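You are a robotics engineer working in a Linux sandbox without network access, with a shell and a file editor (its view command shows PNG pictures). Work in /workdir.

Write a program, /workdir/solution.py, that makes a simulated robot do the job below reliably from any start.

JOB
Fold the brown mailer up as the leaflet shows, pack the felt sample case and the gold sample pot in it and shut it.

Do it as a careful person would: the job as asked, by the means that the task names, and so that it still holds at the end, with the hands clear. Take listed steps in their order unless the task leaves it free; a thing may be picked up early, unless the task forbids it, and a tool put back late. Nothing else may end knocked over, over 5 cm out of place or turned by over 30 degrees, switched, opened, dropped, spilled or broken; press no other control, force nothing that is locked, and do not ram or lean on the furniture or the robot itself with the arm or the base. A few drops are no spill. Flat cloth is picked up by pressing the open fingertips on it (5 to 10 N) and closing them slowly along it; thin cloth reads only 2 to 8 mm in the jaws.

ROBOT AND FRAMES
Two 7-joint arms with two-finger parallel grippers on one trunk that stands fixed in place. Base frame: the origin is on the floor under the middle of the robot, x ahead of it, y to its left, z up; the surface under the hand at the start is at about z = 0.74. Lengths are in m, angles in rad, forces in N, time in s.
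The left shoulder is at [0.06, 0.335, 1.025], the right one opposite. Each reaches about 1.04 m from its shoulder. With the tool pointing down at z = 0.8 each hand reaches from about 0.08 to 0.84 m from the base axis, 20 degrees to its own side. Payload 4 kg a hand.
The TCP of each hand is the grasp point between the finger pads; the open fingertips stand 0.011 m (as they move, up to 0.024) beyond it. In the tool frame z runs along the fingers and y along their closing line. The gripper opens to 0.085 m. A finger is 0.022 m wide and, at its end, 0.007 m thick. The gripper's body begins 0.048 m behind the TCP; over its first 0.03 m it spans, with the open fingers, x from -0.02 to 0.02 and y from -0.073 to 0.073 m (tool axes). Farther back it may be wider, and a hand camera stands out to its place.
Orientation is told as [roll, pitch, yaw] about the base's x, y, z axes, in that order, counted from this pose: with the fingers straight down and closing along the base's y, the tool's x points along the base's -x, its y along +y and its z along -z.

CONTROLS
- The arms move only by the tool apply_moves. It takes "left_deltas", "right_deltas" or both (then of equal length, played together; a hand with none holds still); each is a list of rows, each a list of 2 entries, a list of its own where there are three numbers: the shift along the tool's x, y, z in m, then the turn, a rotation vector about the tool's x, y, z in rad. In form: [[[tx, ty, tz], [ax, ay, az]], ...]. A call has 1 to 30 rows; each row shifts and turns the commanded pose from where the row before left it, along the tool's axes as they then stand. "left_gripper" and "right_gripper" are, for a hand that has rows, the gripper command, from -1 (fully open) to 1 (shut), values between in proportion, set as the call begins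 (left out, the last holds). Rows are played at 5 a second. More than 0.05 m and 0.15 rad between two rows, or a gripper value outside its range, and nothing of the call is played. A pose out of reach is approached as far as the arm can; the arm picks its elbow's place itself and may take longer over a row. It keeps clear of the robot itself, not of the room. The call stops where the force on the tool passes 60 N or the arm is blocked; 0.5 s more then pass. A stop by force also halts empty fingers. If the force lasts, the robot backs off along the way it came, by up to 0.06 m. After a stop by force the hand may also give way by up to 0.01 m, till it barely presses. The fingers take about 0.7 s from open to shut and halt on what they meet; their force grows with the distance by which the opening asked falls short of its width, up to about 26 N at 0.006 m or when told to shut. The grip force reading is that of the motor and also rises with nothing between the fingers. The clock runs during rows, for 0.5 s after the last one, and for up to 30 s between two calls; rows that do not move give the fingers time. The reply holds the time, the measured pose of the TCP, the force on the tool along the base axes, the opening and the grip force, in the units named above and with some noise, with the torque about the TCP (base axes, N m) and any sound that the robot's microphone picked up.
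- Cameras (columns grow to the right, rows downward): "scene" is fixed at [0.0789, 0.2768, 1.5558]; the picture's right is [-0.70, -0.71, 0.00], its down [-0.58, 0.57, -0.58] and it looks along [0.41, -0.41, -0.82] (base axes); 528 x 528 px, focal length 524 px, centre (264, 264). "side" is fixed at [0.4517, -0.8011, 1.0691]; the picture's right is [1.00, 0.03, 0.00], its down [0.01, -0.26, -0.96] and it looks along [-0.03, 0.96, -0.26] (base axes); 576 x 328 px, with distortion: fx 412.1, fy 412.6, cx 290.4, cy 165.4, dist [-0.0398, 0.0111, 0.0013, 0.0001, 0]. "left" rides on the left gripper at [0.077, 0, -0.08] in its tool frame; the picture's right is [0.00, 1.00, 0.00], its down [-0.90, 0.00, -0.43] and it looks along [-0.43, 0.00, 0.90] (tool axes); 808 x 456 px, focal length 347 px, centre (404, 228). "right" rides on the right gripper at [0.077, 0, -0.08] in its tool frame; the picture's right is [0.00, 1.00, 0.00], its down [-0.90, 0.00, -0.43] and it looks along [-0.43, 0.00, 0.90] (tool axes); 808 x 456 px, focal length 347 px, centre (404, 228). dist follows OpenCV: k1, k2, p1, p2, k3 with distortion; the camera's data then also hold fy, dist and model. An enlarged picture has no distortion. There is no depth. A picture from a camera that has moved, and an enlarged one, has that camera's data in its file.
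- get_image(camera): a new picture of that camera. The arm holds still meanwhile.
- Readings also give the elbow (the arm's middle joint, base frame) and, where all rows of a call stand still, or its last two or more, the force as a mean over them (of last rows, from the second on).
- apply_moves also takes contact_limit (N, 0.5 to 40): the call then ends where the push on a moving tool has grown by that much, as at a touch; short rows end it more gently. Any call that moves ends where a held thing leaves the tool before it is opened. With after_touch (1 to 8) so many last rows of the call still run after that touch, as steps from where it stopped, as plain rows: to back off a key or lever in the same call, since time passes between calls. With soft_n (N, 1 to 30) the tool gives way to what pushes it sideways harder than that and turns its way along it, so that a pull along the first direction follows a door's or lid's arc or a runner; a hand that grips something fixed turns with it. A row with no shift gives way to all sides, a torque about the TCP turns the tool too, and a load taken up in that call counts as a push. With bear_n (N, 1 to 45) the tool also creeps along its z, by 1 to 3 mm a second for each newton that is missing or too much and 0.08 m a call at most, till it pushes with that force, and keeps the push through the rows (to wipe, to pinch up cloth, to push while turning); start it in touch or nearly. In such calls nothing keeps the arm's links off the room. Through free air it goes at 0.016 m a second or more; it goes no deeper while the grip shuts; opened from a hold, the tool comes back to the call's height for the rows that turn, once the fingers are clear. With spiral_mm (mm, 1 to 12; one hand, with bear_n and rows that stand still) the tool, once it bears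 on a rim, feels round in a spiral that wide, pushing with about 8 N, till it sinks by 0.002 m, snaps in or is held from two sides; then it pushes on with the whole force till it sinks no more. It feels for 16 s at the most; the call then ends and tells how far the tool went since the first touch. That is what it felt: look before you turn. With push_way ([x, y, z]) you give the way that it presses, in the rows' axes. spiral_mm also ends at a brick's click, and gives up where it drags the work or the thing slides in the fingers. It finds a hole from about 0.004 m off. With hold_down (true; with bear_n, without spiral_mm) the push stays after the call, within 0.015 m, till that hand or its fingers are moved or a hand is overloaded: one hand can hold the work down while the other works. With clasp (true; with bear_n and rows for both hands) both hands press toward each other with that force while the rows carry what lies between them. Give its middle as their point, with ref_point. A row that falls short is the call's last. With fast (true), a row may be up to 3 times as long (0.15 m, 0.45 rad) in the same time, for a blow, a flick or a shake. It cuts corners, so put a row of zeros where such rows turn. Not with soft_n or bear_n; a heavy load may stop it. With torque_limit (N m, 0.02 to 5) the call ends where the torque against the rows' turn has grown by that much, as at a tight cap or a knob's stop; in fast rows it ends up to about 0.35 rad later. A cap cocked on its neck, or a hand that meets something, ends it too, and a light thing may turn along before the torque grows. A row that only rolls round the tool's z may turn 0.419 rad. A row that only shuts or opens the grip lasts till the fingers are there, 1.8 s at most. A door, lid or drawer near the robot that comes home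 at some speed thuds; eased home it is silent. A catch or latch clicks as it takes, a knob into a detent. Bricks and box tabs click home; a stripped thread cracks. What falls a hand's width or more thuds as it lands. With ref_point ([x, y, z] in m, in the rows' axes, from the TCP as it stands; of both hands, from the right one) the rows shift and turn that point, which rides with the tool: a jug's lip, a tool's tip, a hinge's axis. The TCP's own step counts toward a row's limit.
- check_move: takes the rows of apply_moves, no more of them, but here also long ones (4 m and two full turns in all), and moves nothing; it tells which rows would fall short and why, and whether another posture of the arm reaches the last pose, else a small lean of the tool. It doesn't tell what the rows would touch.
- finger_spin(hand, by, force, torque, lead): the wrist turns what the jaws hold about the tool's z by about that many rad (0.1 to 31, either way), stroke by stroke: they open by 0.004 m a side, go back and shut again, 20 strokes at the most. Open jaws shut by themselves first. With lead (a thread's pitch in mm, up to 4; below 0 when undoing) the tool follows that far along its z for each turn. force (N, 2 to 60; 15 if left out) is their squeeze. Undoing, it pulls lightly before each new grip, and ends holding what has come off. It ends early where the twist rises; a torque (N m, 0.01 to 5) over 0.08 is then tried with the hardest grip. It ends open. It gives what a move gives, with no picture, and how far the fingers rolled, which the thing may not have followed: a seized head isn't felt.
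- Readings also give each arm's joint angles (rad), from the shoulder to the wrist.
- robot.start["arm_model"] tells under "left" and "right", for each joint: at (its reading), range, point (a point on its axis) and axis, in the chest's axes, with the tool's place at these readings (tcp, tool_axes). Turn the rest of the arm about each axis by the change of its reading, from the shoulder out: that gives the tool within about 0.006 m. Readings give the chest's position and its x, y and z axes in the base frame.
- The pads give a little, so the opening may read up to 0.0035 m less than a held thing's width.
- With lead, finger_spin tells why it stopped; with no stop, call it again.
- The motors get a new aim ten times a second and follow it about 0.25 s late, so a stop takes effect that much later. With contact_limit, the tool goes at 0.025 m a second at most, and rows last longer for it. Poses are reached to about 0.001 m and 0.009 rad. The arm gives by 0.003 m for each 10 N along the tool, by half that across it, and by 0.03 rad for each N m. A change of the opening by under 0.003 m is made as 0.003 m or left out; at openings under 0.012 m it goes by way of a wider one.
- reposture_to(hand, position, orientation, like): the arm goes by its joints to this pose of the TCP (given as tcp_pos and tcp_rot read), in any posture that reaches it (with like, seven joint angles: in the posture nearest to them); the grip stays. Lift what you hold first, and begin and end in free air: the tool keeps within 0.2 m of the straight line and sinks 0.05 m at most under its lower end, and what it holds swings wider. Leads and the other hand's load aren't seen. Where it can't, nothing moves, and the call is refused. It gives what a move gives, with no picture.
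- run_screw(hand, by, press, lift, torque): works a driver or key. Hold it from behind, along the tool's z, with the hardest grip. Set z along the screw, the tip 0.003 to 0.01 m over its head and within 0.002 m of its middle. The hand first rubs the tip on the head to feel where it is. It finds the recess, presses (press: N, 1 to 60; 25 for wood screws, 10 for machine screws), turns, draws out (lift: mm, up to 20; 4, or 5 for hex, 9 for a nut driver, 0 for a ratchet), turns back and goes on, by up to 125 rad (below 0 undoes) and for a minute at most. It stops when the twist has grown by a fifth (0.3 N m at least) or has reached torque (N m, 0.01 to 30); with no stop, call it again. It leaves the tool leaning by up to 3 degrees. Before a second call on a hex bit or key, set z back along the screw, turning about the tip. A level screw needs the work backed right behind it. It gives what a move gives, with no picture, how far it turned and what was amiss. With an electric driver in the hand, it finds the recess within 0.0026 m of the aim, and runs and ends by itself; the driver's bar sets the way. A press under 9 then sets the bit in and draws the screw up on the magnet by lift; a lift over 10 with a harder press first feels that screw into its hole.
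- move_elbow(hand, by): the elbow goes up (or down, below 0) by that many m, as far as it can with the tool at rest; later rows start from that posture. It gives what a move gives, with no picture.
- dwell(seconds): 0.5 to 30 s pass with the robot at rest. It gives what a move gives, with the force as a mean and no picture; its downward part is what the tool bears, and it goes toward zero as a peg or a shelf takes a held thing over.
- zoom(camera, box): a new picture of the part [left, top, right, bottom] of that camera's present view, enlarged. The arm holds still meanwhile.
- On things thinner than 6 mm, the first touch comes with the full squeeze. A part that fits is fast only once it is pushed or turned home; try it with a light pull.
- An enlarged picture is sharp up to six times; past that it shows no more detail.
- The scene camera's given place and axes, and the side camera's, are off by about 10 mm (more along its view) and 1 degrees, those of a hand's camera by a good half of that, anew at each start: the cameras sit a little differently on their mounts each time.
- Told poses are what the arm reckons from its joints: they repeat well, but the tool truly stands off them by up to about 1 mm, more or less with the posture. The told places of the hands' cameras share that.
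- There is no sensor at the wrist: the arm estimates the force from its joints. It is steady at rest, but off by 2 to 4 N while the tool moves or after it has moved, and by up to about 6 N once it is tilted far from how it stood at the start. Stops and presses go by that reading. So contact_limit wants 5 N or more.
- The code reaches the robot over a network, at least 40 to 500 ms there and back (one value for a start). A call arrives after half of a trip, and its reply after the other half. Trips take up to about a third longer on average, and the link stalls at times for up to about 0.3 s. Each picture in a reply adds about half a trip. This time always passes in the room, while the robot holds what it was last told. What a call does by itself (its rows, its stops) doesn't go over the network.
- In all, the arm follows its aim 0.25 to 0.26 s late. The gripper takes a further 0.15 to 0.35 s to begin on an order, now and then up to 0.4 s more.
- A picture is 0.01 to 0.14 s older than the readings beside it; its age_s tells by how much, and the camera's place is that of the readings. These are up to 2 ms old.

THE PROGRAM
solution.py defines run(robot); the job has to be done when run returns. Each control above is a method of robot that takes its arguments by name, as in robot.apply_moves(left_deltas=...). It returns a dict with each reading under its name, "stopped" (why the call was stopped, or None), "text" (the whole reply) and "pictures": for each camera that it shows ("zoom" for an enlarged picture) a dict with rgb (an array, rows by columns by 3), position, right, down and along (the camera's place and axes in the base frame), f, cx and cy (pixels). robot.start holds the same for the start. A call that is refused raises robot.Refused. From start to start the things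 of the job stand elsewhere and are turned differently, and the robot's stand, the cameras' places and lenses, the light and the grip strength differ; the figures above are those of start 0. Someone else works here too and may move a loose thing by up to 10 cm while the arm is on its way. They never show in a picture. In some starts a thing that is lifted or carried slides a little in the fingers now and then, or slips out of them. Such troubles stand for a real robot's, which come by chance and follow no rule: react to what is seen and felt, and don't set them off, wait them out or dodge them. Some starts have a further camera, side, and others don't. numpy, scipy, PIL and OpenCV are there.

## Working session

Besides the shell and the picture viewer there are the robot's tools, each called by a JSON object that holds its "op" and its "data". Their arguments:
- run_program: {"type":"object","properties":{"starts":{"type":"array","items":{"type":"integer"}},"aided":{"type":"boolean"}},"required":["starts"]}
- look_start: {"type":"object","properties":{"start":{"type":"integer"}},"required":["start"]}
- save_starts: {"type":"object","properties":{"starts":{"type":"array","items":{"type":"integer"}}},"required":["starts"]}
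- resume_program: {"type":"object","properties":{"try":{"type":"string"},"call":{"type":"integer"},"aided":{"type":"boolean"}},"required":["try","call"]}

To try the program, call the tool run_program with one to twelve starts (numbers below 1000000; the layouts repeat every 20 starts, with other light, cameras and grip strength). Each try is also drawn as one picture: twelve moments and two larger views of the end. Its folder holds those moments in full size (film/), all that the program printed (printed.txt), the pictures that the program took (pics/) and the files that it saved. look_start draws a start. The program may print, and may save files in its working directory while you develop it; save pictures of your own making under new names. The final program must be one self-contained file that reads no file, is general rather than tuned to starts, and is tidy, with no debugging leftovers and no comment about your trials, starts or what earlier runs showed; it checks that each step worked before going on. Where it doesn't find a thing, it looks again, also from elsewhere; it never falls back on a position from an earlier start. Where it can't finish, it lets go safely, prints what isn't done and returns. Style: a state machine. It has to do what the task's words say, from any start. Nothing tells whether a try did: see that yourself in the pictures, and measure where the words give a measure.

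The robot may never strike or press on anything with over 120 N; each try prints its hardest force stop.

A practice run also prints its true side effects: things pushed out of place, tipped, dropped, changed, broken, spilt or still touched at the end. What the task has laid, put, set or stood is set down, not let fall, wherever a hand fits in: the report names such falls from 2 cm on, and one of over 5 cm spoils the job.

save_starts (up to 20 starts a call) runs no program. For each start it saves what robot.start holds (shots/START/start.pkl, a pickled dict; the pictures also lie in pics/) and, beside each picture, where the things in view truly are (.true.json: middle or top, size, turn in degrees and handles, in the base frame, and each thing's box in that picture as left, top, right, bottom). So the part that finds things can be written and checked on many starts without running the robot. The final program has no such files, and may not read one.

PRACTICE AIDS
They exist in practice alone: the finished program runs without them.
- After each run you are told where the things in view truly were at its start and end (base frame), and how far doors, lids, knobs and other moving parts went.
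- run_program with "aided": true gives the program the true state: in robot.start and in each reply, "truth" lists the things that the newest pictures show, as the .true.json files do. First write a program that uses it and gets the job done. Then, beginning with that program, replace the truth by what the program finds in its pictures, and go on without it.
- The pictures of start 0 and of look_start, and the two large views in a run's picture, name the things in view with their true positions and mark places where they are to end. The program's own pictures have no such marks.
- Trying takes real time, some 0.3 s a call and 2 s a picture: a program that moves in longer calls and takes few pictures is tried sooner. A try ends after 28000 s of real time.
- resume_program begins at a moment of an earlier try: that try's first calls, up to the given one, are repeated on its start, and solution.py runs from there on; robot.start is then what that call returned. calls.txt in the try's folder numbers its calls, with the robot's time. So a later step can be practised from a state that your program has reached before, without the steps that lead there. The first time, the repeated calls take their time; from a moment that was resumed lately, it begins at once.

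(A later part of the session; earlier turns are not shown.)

View /workdir/runs/038_start120/sheet.jpg

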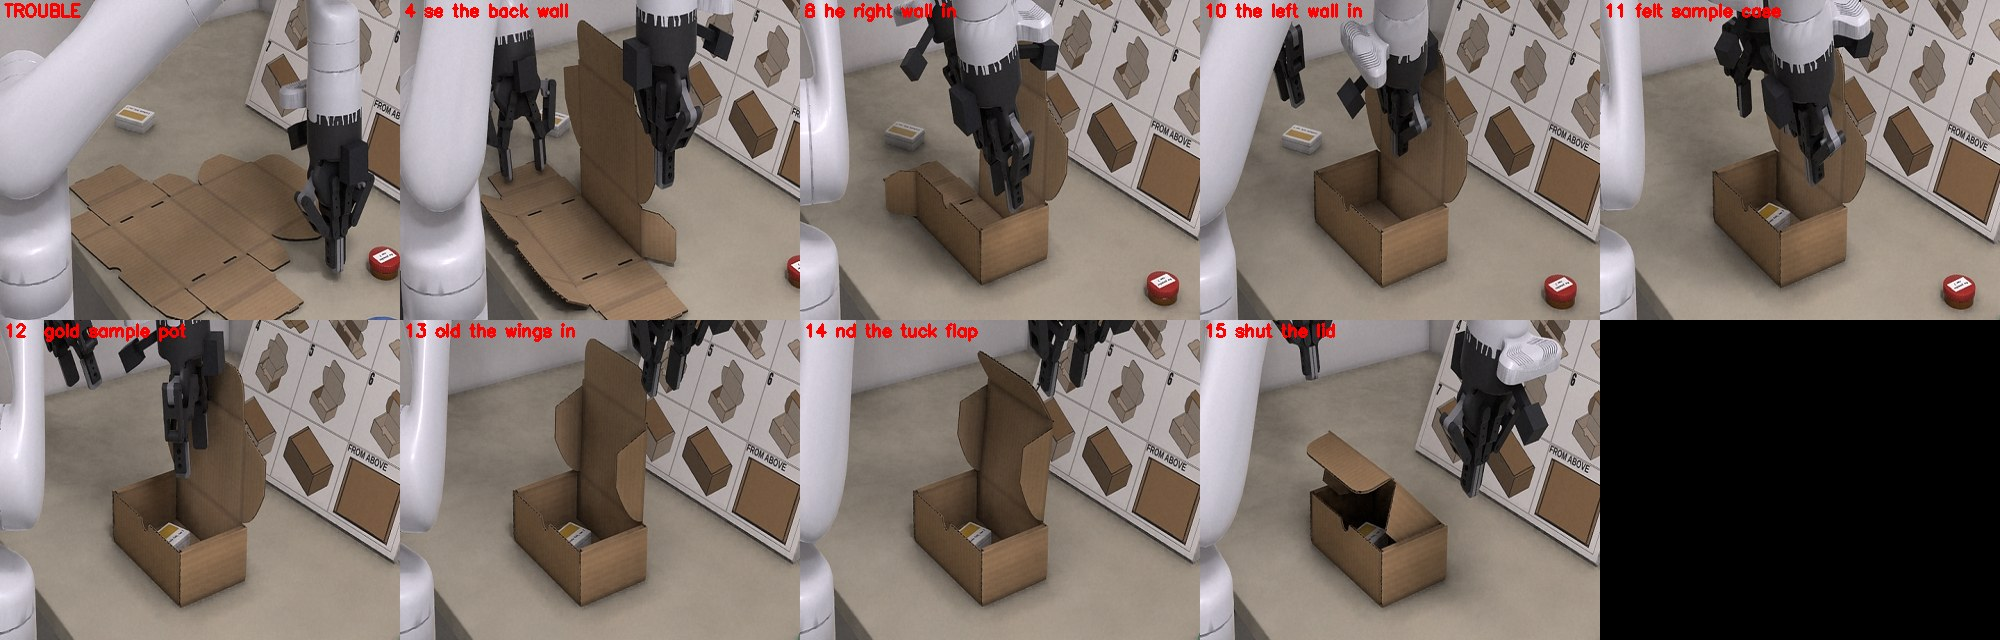

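```bash
cd /workdir; for s in 136 137 125 135 120 123; do echo "== $s"; awk '/^[0-9]+ /{st=$1} /see #/{l=$0} /HELPED/{print "after",st,l} /see #/{ if ($0 ~ /True/ && $0 ~ /\(/) print "     ok",st,$0}' runs/038_start$s/log.txt | cut -c1-150 | sed 's/  */ /g'; done; ls runs/038_start120/pics | head -5; ls runs/038_start120/pics | wc -l
```

```text
== 136
after 7 see #209 False 2 [0.3 1.2 0.7] n145 e2.4 b0.212 d0.4 1.1s rout(0,40)
after 7 see #227 False 2 [-0.5 -0.8 0.5] n269 e0.8 b0.053 d0.2 0.9s
after 12 see #527 False 2 [-0.4 -1.8 0.2] n248 e0.8 b0.069 d0.2 2.2s rwing(70,91)
after 13 see #530 False 2 [-0.3 -1.8 0.1] n238 e0.8 b0.061 d0.2 1.3s
after 13 see #549 False 2 [ 0.1 -1.9 0.5] n262 e0.9 b0.049 d0.2 1.3s
 ok 14 see #568 True 1 [-0.6 -0.4 -0.1] n216 e0.9 b0.003 d0.2 0.7s rwing(70,91)
after 14 see #578 False 2 [ 0.2 -1.7 -0.4] n198 e1.0 b0.048 d0.3 1.4s rwing(70,91)
== 137
after 12 see #387 False 2 [ 0.6 -1.3 0.2] n253 e1.0 b0.073 d0.2 2.2s rwing(77,91)
after 13 see #390 False 2 [ 0.5 -1.1 0.2] n243 e1.0 b0.073 d0.2 1.5s
after 13 see #408 False 2 [ 0.5 -1. -0.3] n281 e1.0 b0.152 d0.2 1.0s
== 125
 ok 6 see #219 True 1 [-0.4 -1. 0.5] n246 e1.2 b0.001 d0.1 0.8s rbe(43,67)
 ok 7 see #221 True 1 [-0.4 -1. 0.5] n245 e1.1 b0.001 d0.1 0.8s rbe(43,67)
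after 12 see #447 False 2 [ 0.8 -0.4 0.4] n249 e0.9 b0.089 d0.2 1.8s
after 13 see #450 False 2 [ 0.9 -0.4 0.3] n241 e0.8 b0.089 d0.2 1.1s
after 13 see #469 False 2 [ 1.1 -0.5 0.1] n268 e0.9 b0.044 d0.2 1.8s
== 135
 ok 6 see #256 True 1 [-0. -1.2 0.1] n210 e1.6 b0.003 d0.2 0.7s rbe(35,67)
after 6 see #256 True 1 [-0. -1.2 0.1] n210 e1.6 b0.003 d0.2 0.7s rbe(35,67)
 ok 8 see #339 True 1 [1. 0.8 0.7] n161 e1.1 b0.001 d0.2 0.9s lbe(57,67)
after 12 see #478 False 2 [-0.9 0.5 -0.2] n218 e0.9 b0.082 d0.2 1.4s
after 13 see #481 False 2 [-1.2 0.5 -0.1] n188 e0.9 b0.082 d0.3 1.7s
after 13 see #499 False 2 [-0.2 0.5 -0.9] n203 e0.8 b0.087 d0.3 1.2s
== 120
 ok 6 see #197 True 1 [-0.1 0. 0.2] n229 e1.0 b0.000 d0.1 0.6s rbe(47,69)
after 12 see #415 False 2 [1.5 0.5 0.3] n246 e0.9 b0.062 d0.2 1.5s rwing(29,91)
after 13 see #418 False 2 [1.5 0.7 0.2] n234 e0.9 b0.086 d0.2 1.7s
after 13 see #437 False 2 [1.6 1.1 0.2] n268 e1.0 b0.167 d0.2 1.3s
after 14 see #449 False 2 [ 2.1 1.4 -1. ] n195 e1.0 b0.040 d0.3 1.2s
after 14 see #464 False 2 [1. 0.4 0.2] n228 e0.8 b0.126 d0.2 1.8s
== 123
 ok 6 see #170 True 1 [-1.1 0.7 0.1] n240 e0.9 b0.002 d0.1 0.8s rbe(37,68)
after 6 see #170 True 1 [-1.1 0.7 0.1] n240 e0.9 b0.002 d0.1 0.8s rbe(37,68)
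after 12 see #395 False 2 [ 0.3 1.3 -0.4] n249 e0.9 b0.077 d0.2 2.2s rwing(75,91)
after 13 see #398 False 2 [ 0.3 1.1 -0.4] n231 e0.8 b0.078 d0.2 2.0s
after 13 see #417 False 2 [ 0. 0.7 -0.4] n280 e0.8 b0.042 d0.2 0.8s
000_left.json
000_left.png
000_right.json
000_right.png
000_scene.json
212
```

```bash
cd /workdir; cat runs/038_start136/log.txt | awk '/^7 /{p=1} /^10 /{p=0} p' | bash /tmp/lg | grep -v "^  \(opened\|pushed\|left\|outside\|regrip\|raised\|lifted\|pinched\|bent\)" | cut -c1-165 | head -60
```

```text
7 ight ears in #185 t303 [460 -56] -89.0 0 front84 back83 rfe70 rbe64 lfe-43 lbe-38 L[-5,8,33]w0 R[0,0,-2]w0 E278 q6 [0.7 0.3]
  # 196 stopped in row 3 (left hand): the force on the tool passed its limit at 60 N
TROUBLE stopped in row 3 (left hand): the force on the tool passed its limit at 60 N
trouble    #197 t325 [462 -53] -89.0 0 front84 back83 rout82 lfe-41 lbe-33 L[-1,2,4]w0 R[-1,-1,0]w8 E277 q6 [0.6 0.3]
    q [ 0.2  1.  -0.8  1.7  1.   0.6  1.7] [-0.2  0.5 -0.5  2.1 -0.1  0.3 -0.2]
  # 204 move_e l E 316 [ 0.1  0.4 -0.6  1.6  0.2  1.3  2.3]
    see #209 False 2 [0.3 1.2 0.7] n145 e2.4 b0.212 d0.4 1.1s rout(0,40)
    HELPED
  # 213 repost l E 322 [ 0.2  0.2 -0.1  2.3 -0.4  0.3 -0. ]
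    see #227 False 2 [-0.5 -0.8  0.5] n269 e0.8 b0.053 d0.2 0.9s
    HELPED
  # 230 move_e l E 267 [ 0.4  0.4 -0.4  1.8  0.2  1.   2.3]
6 e front wall #230 t385 [461 -51] -91.0 0 front84 tuck4 rfe70 rbe64 rout12 lfe-41 L[0,0,1]w60 R[0,0,-2]w60 E373 q6 [0.3 0.3]
7 ight ears in #240 t398 [461 -52] -91.0 0 front84 back82 rfe70 rbe64 rout12 lfe-41 lbe-33 L[-7,8,34]w0 R[0,0,-2]w60 E210 q6 [0.4 0.3]
  roll     #260 t440 [462 -57] -91.0 0 front81 back78 rfe77 rbe74 rout44 rtop37 rin9 lfe-40 lbe-29 L[-5,3,33]w0 R[0,1,-1]w48 E209 q6 [0.4 0.6]
  roll     #263 t444 [462 -57] -91.0 0 front81 back78 rout84 rtop56 rin22 lfe-40 lbe-29 L[-5,3,33]w0 R[0,-2,0]w48 E209 q6 [0.4 0.2]
  roll     #267 t450 [463 -57] -91.0 0 front81 back80 rfe95 rbe96 rtop65 rin69 lfe-40 lbe-29 L[-5,3,32]w0 R[-1,-6,6]w36 E209 q6 [ 0.4 -0.1]
  shut     #271 t456 [463 -57] -92.0 0 front81 back81 rtop61 rin119 lfe-40 lbe-29 L[-5,3,32]w0 R[0,-7,-2]w9 E209 q6 [ 0.4 -0.2]
  press    #277 t466 [462 -55] -90.0 1 front82 back82 tuck4 rtop68 rin103 lbe-29 L[-3,4,20]w0 R[0,-2,-2]w15 E319 q6 [-0.3 -0.2]
  press    #280 t471 [464 -55] -91.0 2 front82 back82 tuck4 rtop69 rin109 lbe-29 L[-4,4,27]w0 R[0,-2,-2]w15 E320 q6 [-0.3 -0.2]
  # 283 heard: click, click
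  press    #283 t475 [465 -56] -92.0 3 front83 back83 tuck4 rtop80 rin99 lbe-29 L[-6,8,31]w0 R[0,-4,-2]w15 E321 q6 [-0.3 -0.2]
  press    #286 t480 [466 -56] -92.0 2 tuck4 rtop95 lbe-29 L[-3,7,28]w0 R[0,-3,-1]w14 E321 q6 [-0.3 -0.2]
8 ight wall in #296 t493 [464 -51] -90.0 0 tuck4 lbe-29 L[0,1,1]w0 R[1,1,-2]w30 E320 q6 [-0.3 -0.2]
  # 300 repost l E 303 [ 0.4  0.2 -0.   2.3 -0.2  0.3 -0.2]
  # 314 the left upper arm leant on something, up to 24 N
  # 314 stopped in row 13 (left hand): the arm was blocked (upper arm on something outside)
TROUBLE stopped in row 13 (left hand): the arm was blocked (upper arm on something outside)
trouble    #315 t530 [463 -60] -90.0 0 lfe-40 lbe62 L[-1,0,0]w0 R[-1,-2,3]w0 E437 q6 [-0.1  0.4]
    q [-0.3  1.  -0.8  2.1 -1.2 -0.1 -0.4] [ 0.3  0.7 -0.3  1.9  0.   0.4  2.7]
  # 316 the left upper arm leant on something, up to 10 N
  # 332 move_e l E 338 [-0.   0.8 -0.2  1.8 -0.6  0.7 -1.2]
  # 335 the left upper arm leant on something, up to 24 N
  # 335 stopped in row 14 (left hand): the arm was blocked (upper arm on something outside)
TROUBLE stopped in row 14 (left hand): the arm was blocked (upper arm on something outside)
trouble    #336 t561 [461 -68] -88.0 0 lbe58 L[-1,2,1]w0 R[-1,0,3]w0 E438 q6 [-0.1  0.4]
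    q [-0.3  1.  -0.8  2.1 -0.9 -0.1 -0.8] [ 0.2  0.7 -0.3  1.9  0.1  0.4  2.6]
  # 337 the left upper arm leant on something, up to 37 N
  # 337 stopped in row 3 (left hand): the arm was blocked (hand on something outside)
  # 353 move_e l E 326 [ 0.   0.7 -0.2  1.9 -0.7  0.6 -1.2]
  # 355 the left upper arm leant on something, up to 39 N
  # 355 stopped in row 14 (left hand): the arm was blocked (upper arm on something outside)
TROUBLE stopped in row 14 (left hand): the arm was blocked (upper arm on something outside)
trouble    #356 t592 [456 -85] -82.0 0 lbe52 L[0,1,0]w0 R[0,-2,2]w0 E437 q6 [-0.2  0.4]
    q [-0.3  1.  -0.9  2.1 -0.9 -0.2 -0.9] [ 0.1  0.7 -0.4  2.   0.2  0.4  2.6]
  # 373 move_e l E 332 [ 0.   0.7 -0.3  1.9 -0.8  0.5 -1.2]
  ear      #375 t626 [456 -85] -82.0 0 lfe-40 lbe132 L[-1,1,2]w0 R[-6,-1,32]w0 E431 q6 [-0.9  0.4]
  # 378 move_e l E 350 [-0.1  0.3 -0.9  2.3 -2.2 -0.4 -0.1]
  # 380 repost l E 275 [ 1.   0.2  0.4  2.3  0.1  0.3 -2.4]
  ear      #383 t649 [457 -85] -82.0 0 lfe150 lbe69 L[2,3,1]w0 R[-5,-1,31]w0 E386 q6 [-0.7  0.4]
9 left ears in #387 t652 [457 -85] -82.0 0 lfe76 lbe69 L[-1,-1,1]w0 R[-5,-1,31]w0 E284 q6 [0.3 0.4]
  roll     #408 t694 [458 -84] -82.0 0 lfe83 lout42 ltop33 lin12 L[0,0,2]w48 R[-3,0,30]w0 E337 q6 [0.3 0.4]
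  roll     #411 t698 [458 -84] -82.0 0 lout83 ltop52 lin25 L[0,3,1]w48 R[-4,0,31]w0 E333 q6 [-0.1  0.4]
  roll     #414 t703 [458 -84] -82.0 0 lin42 L[-1,3,2]w36 R[-3,1,30]w0 E312 q6 [-0.2  0.4]
  shut     #418 t709 [458 -84] -82.0 0 ltop72 lin108 L[-1,2,6]w9 R[-3,1,30]w0 E9 q6 [0.4 0.4]
  # 423 heard: click, click
  press    #424 t719 [457 -85] -82.0 3 tuck4 L[0,1,1]w14 R[-3,-3,23]w0 E8 q6 [ 0.4 -0. ]
```

```bash
cd /workdir && wc -l dev/*.py && cat dev/motion.py
```

```text
    72 dev/base.py
    11 dev/build.py
    30 dev/e1.py
    17 dev/e2.py
    20 dev/e3.py
    26 dev/e4.py
     4 dev/ed.py
   413 dev/fold.py
    28 dev/geo.py
    17 dev/handpics.py
    33 dev/ik.py
   468 dev/job.py
    49 dev/k1.py
    19 dev/k2.py
    17 dev/k3.py
    16 dev/k4.py
    19 dev/k5.py
    23 dev/k6.py
     7 dev/l1.py
     7 dev/l2.py
     7 dev/l3.py
     6 dev/l4.py
    16 dev/l45.py
     8 dev/l5.py
     6 dev/l6.py
    21 dev/lay.py
    53 dev/lj.py
    21 dev/lrun.py
   243 dev/lsim.py
   266 dev/motion.py
    63 dev/real.py
    19 dev/rect.py
    21 dev/rect2.py
    93 dev/rj.py
    14 dev/s1.py
    15 dev/s2.py
    15 dev/s3.py
    17 dev/s4.py
    13 dev/seat.py
    43 dev/seq.py
   353 dev/sight.py
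     9 dev/t1.py
    12 dev/t2.py
    19 dev/t3.py
    15 dev/wall.py
  2664 total
import re
from functools import cached_property

import cv2
import numpy as np
from scipy.optimize import least_squares
from scipy.spatial.transform import Rotation

FINGERS_DOWN = np.diag([-1.0, 1.0, -1.0])
TABLE, OPEN = 740.0, 85.0
STIFFNESS = 2.1
ROLL = 18.0
ELBOW_IN = [0.8, 0.3, 0.4, 2.0, -0.2, 0.8]               # the left arm's joints with its elbow away from the room's wall
ELBOW_OUT, ELBOW_STOP = 360, 408                          # the y from which that elbow is raised, and at which it stops
LAST_JOINT = 2.44                                         # with the hand's camera toward the robot


class Trouble(Exception):
    """A step did not go as it should."""


def sin(a):
    return np.sin(np.radians(a))


def cos(a):
    return np.cos(np.radians(a))


def turn(vector_deg):
    return Rotation.from_rotvec(np.array(vector_deg, float), degrees=True).as_matrix()


def leaning(lean):
    """The rotation that tips an upright hand's wrist toward +x and +y by these angles."""
    return turn([-lean[1], lean[0], 0])


def tip_length(width):
    """How far the fingertips stand beyond the TCP at this opening."""
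    return np.sqrt(57.5 ** 2 - (37 - (85.4 - width) / 2) ** 2) - 33


def tool_axes(pose):
    """A pose is x, y, z (mm), the bearing of the hand's camera and the hand's lean (degrees)."""
    return leaning(pose[4:6]) @ turn([0, 0, pose[3] + 180]) @ FINGERS_DOWN


def spin_and_lean(axes):
    """Splits a rotation into a turn about the vertical and a lean (degrees)."""
    up = axes[:, 2]
    lean = up[:2] * np.degrees(np.arctan2(np.hypot(*up[:2]), up[2])) / max(np.hypot(*up[:2]), 1e-9)
    level = leaning(lean).T @ axes
    return np.degrees(np.arctan2(level[1, 0], level[0, 0])), lean


class Frame:
    """A level frame on the table: origin (mm, base frame) and heading of its x axis."""

    def __init__(self, x, y, z, yaw):
        self.origin, self.yaw, self.pose = np.array([x, y, z], float), yaw, np.array([x, y, yaw], float)
        self.axes = turn([0, 0, yaw])

    def world(self, points):
        return self.origin + np.asarray(points, float) @ self.axes.T

    def local(self, points):
        return (np.asarray(points, float) - self.origin) @ self.axes


def table_frame(pose):
    return Frame(pose[0], pose[1], TABLE, pose[2])


def square_frame(x, y):
    """A frame whose x axis points to the robot's right and whose y axis points away from it."""
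    return Frame(x, y, TABLE, -90)


class Hand:
    """One gripper. Its moves are written for the right hand; the left one mirrors them."""

    def __init__(self, name):
        self.name, self.side = name, 1 if name == "right" else -1
        self.aim = np.array([0, 0, 0, -180.0, 0, 0])
        self.pose, self.force, self.joints = self.aim.copy(), np.zeros(3), np.zeros(7)
        self.width = self.opening = OPEN

    def read(self, reply):
        spin, lean = spin_and_lean(Rotation.from_euler("xyz", reply[self.name + "_tcp_rot"]).as_matrix())
        spin += 360 * round((self.aim[3] - spin + 180) / 360) - 180
        self.pose = np.array([*np.array(reply[self.name + "_tcp_pos"]) * 1000, spin, *lean])
        self.force = np.array(reply[self.name + "_ft_force"])
        self.opening = reply[self.name + "_gripper_width"] * 1000
        self.joints = np.array(reply[self.name + "_joint angles"])

    def last_joint(self):
        """About where the last joint stands at the commanded spin, in the wrist's usual posture."""
        return LAST_JOINT + self.side * np.radians(self.aim[3] + 180)

    def flipped(self):
        return abs(self.joints[4]) > 1.6

    def place(self, frame, at, spin, lean=(0, 0), ref=(0, 0, 0), width=None):
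        """The pose that puts the point `ref` (from between the fingertips, hand upright) at `at`."""
        flip = np.array([self.side, 1, 1])
        lean = np.array(lean) * flip[:2]
        spin = spin if self.side > 0 else -180 - spin
        reach = np.array(ref) * flip - [0, 0, tip_length(self.width if width is None else width)]
        tcp = frame.world(np.array(at) * flip - leaning(lean) @ reach)
        return np.array([*tcp, spin + frame.yaw, *(frame.axes[:2, :2] @ lean)])

    def shifted(self, x=0, y=0, z=0):
        return self.aim + [x, y, z, 0, 0, 0]

    @staticmethod
    def pushing(pose, force):
        """What to command so that a hand held at this pose pushes with this force (N, base axes)."""
        axes = tool_axes(pose)
        return pose + [*(axes @ (axes.T @ force / [1.5, 1.5, 2.4])), 0, 0, 0]

    def spin_in(self, frame):
        spin = self.aim[3] - frame.yaw
        return spin if self.side > 0 else -180 - spin

    def tip_in(self, frame):
        return frame.local(self.aim[:3] + tip_length(self.width) * tool_axes(self.aim)[:, 2]) * [self.side, 1, 1]

    def pinches(self):
        return self.width == 0 and self.opening > 1.3

    def drawn_back(self, by):
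        return self.shifted(*(-by * tool_axes(self.aim)[:, 2]))


class Arms:
    """Plays paths of poses as rows and keeps track of what was commanded."""

    def __init__(self, robot):
        self.robot, self.clicks = robot, 0
        self.left, self.right = Hand("left"), Hand("right")
        self.hands = self.left, self.right
        self.take(robot.start if "left_tcp_pos" in robot.start else robot.dwell(seconds=0.5))
        for hand in self.hands:
            hand.aim, hand.width = hand.pose, min(hand.opening, OPEN)
            hand.aim[3] += 360 * hand.side * round((hand.joints[6] - hand.last_joint()) / (2 * np.pi))

    def other(self, hand):
        return self.left if hand is self.right else self.right

    def take(self, reply):
        self.reply, self.elbow = reply, reply["left_elbow"][1] * 1000
        self.clicks += sum(line.count("click") for line in reply["text"].splitlines() if line.startswith("heard"))
        for hand in self.hands:
            hand.read(reply)

    @staticmethod
    def steps(start, poses, step, swing):
        path = []
        for pose in poses:
            change = pose - start
            angle = Rotation.from_matrix(tool_axes(start).T @ tool_axes(pose)).magnitude()
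            angle = max(np.degrees(angle), abs(change[3]) + 0.3 * np.hypot(*change[4:]))
            only_rolls = not change[[0, 1, 2, 4, 5]].any()
            n = int(max(np.linalg.norm(change[:3]) / step, angle / (ROLL if only_rolls else swing))) + 1
            path += [start + change * (i + 1) / n for i in range(n)]
            start = pose
        return path

    def move(self, paths, widths=None, step=45.0, swing=7.5, free=False, **options):
        """paths: hand -> pose or poses; widths: hand -> opening, set as the move begins.
        Tells whether it went all the way. In free air the left elbow is watched."""
        widths = dict(widths or {})
        paths = {**{hand: hand.aim for hand in widths}, **paths}
        if not paths:
            return True
        paths = {h: self.steps(h.aim, np.reshape(p, (-1, 6)), step, swing) for h, p in paths.items()}
        count = max(len(path) for path in paths.values())
        for hand, width in widths.items():
            count = max(count, 1 + int(abs(width - hand.width) / 25))
        for path in paths.values():
            path += [path[-1]] * (count - len(path))
        elbow, watched = self.elbow, free and self.left in paths
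        done = min(count, int(np.clip((ELBOW_OUT + 35 - elbow) / 12, 3, 30)) if watched else 30)
        stop, text = self.play({hand: path[:done] for hand, path in paths.items()}, widths, options)
        short = [hand for hand in paths if f"{hand.name} hand out of reach" in text]
        for hand in self.hands if stop else short:
            miss, hand.aim = abs(hand.pose - hand.aim), hand.pose.copy()
            if not stop and miss.max() > 4:
                raise Trouble(f"the {hand.name} hand does not reach")
        if stop and "left the tool" in stop:
            done = int(re.search(r"stopped in row (\d+)", text).group(1)) - 1
        elif stop and "contact_limit" in options and "passed its limit" not in stop and "blocked" not in stop:
            return False
        elif stop:
            raise Trouble(stop)
        if watched and self.elbow > max(ELBOW_OUT, elbow + 2):
            self.raise_elbow()
            if self.elbow > max(ELBOW_STOP, elbow + 2):
                raise Trouble("the left elbow gets too far out")
        return done == count or self.move({h: path[done:] for h, path in paths.items()}, None, step + 0.01, swing + 0.01, free, **options)

    def play(self, paths, widths, options):
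        """One call. Gives why it was stopped, if it was, and its reply."""
        call = dict(options)
        for hand, path in paths.items():
            call[hand.name + "_deltas"] = [
                [(tool_axes(a).T @ (b - a)[:3] / 1000).tolist(), Rotation.from_matrix(tool_axes(a).T @ tool_axes(b)).as_rotvec().tolist()]
                for a, b in zip([hand.aim] + path, path)]
        for hand, width in widths.items():
            call[hand.name + "_gripper"] = float(np.clip(1 - 2 * width / OPEN, -1, 1))
        reply = self.robot.apply_moves(**call)
        for hand, path in paths.items():
            hand.aim, hand.width = path[-1], widths.get(hand, hand.width)
        self.take(reply)
        return reply["stopped"], reply["text"]

    def touch(self, hand, depth=20.0, limit=6.0):
        """Lowers the hand till it touches; tells whether it did."""
        return not self.move({hand: hand.shifted(z=-depth)}, step=3.0, contact_limit=limit)

    def bear(self, hand, force, path=None, **options):
        """Presses straight down with this force, through the path and on after it."""
        way = (tool_axes(hand.aim).T @ [0, 0, -1]).tolist()
        self.move({hand: [hand.aim] * 3 if path is None else path}, bear_n=force, hold_down=True,
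                  push_way=way, **options)

    def press_to(self, hand, goal, limit=47.0):
        """Makes up for the arm's give till the hand is at the goal or pushes with the limit."""
        for _ in range(5):
            miss = (goal - hand.pose)[:3]
            room = (limit - np.linalg.norm(hand.force)) / STIFFNESS
            size = np.linalg.norm(miss)
            if size < 1.2 or room < 1.5:
                break
            self.move({hand: hand.shifted(*(miss * min(1.4, room / size)))}, step=4)
        return np.linalg.norm((goal - hand.pose)[:3])

    def ease_off(self, hand, by=35.0):
        """Takes a pressing hand up into free air, where its readings tell its commanded pose again."""
        self.travel({hand: hand.shifted(z=by)}, step=15)

    def travel(self, paths, widths=None, **options):
        """A move that ends in free air, where the readings tell the commanded pose again."""
        goals = {hand: np.reshape(poses, (-1, 6))[-1] for hand, poses in paths.items()}
        self.move(paths, widths, free=True, **options)
        for _ in range(2):
            missed = {hand: goal for hand, goal in goals.items() if np.linalg.norm((hand.pose - goal)[:3]) > 1.8}
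            if not missed:
                return True
            for hand in missed:
                hand.aim = hand.pose.copy()
            self.move(missed)
        return all(np.linalg.norm((hand.pose - goal)[:3]) < 4 for hand, goal in goals.items())

    def reposture(self, hand):
        """Turns a flipped wrist back and, where the spin allows it, swings the left elbow inward."""
        tuck = hand is self.left and hand.last_joint() < 1.2
        like = [*(ELBOW_IN if tuck else [*hand.joints[:4], 0, 0.5]), np.clip(hand.last_joint(), -2.8, 2.8)]
        self.take(self.robot.reposture_to(hand=hand.name, position=self.reply[hand.name + "_tcp_pos"],
                                          orientation=self.reply[hand.name + "_tcp_rot"], like=[float(q) for q in like]))
        hand.aim = hand.pose.copy()

    def raise_elbow(self):
        """Raises the left elbow as far as it goes, which keeps it off that wall where it can't swing in."""
        self.take(self.robot.move_elbow(hand="left", by=0.15))
```

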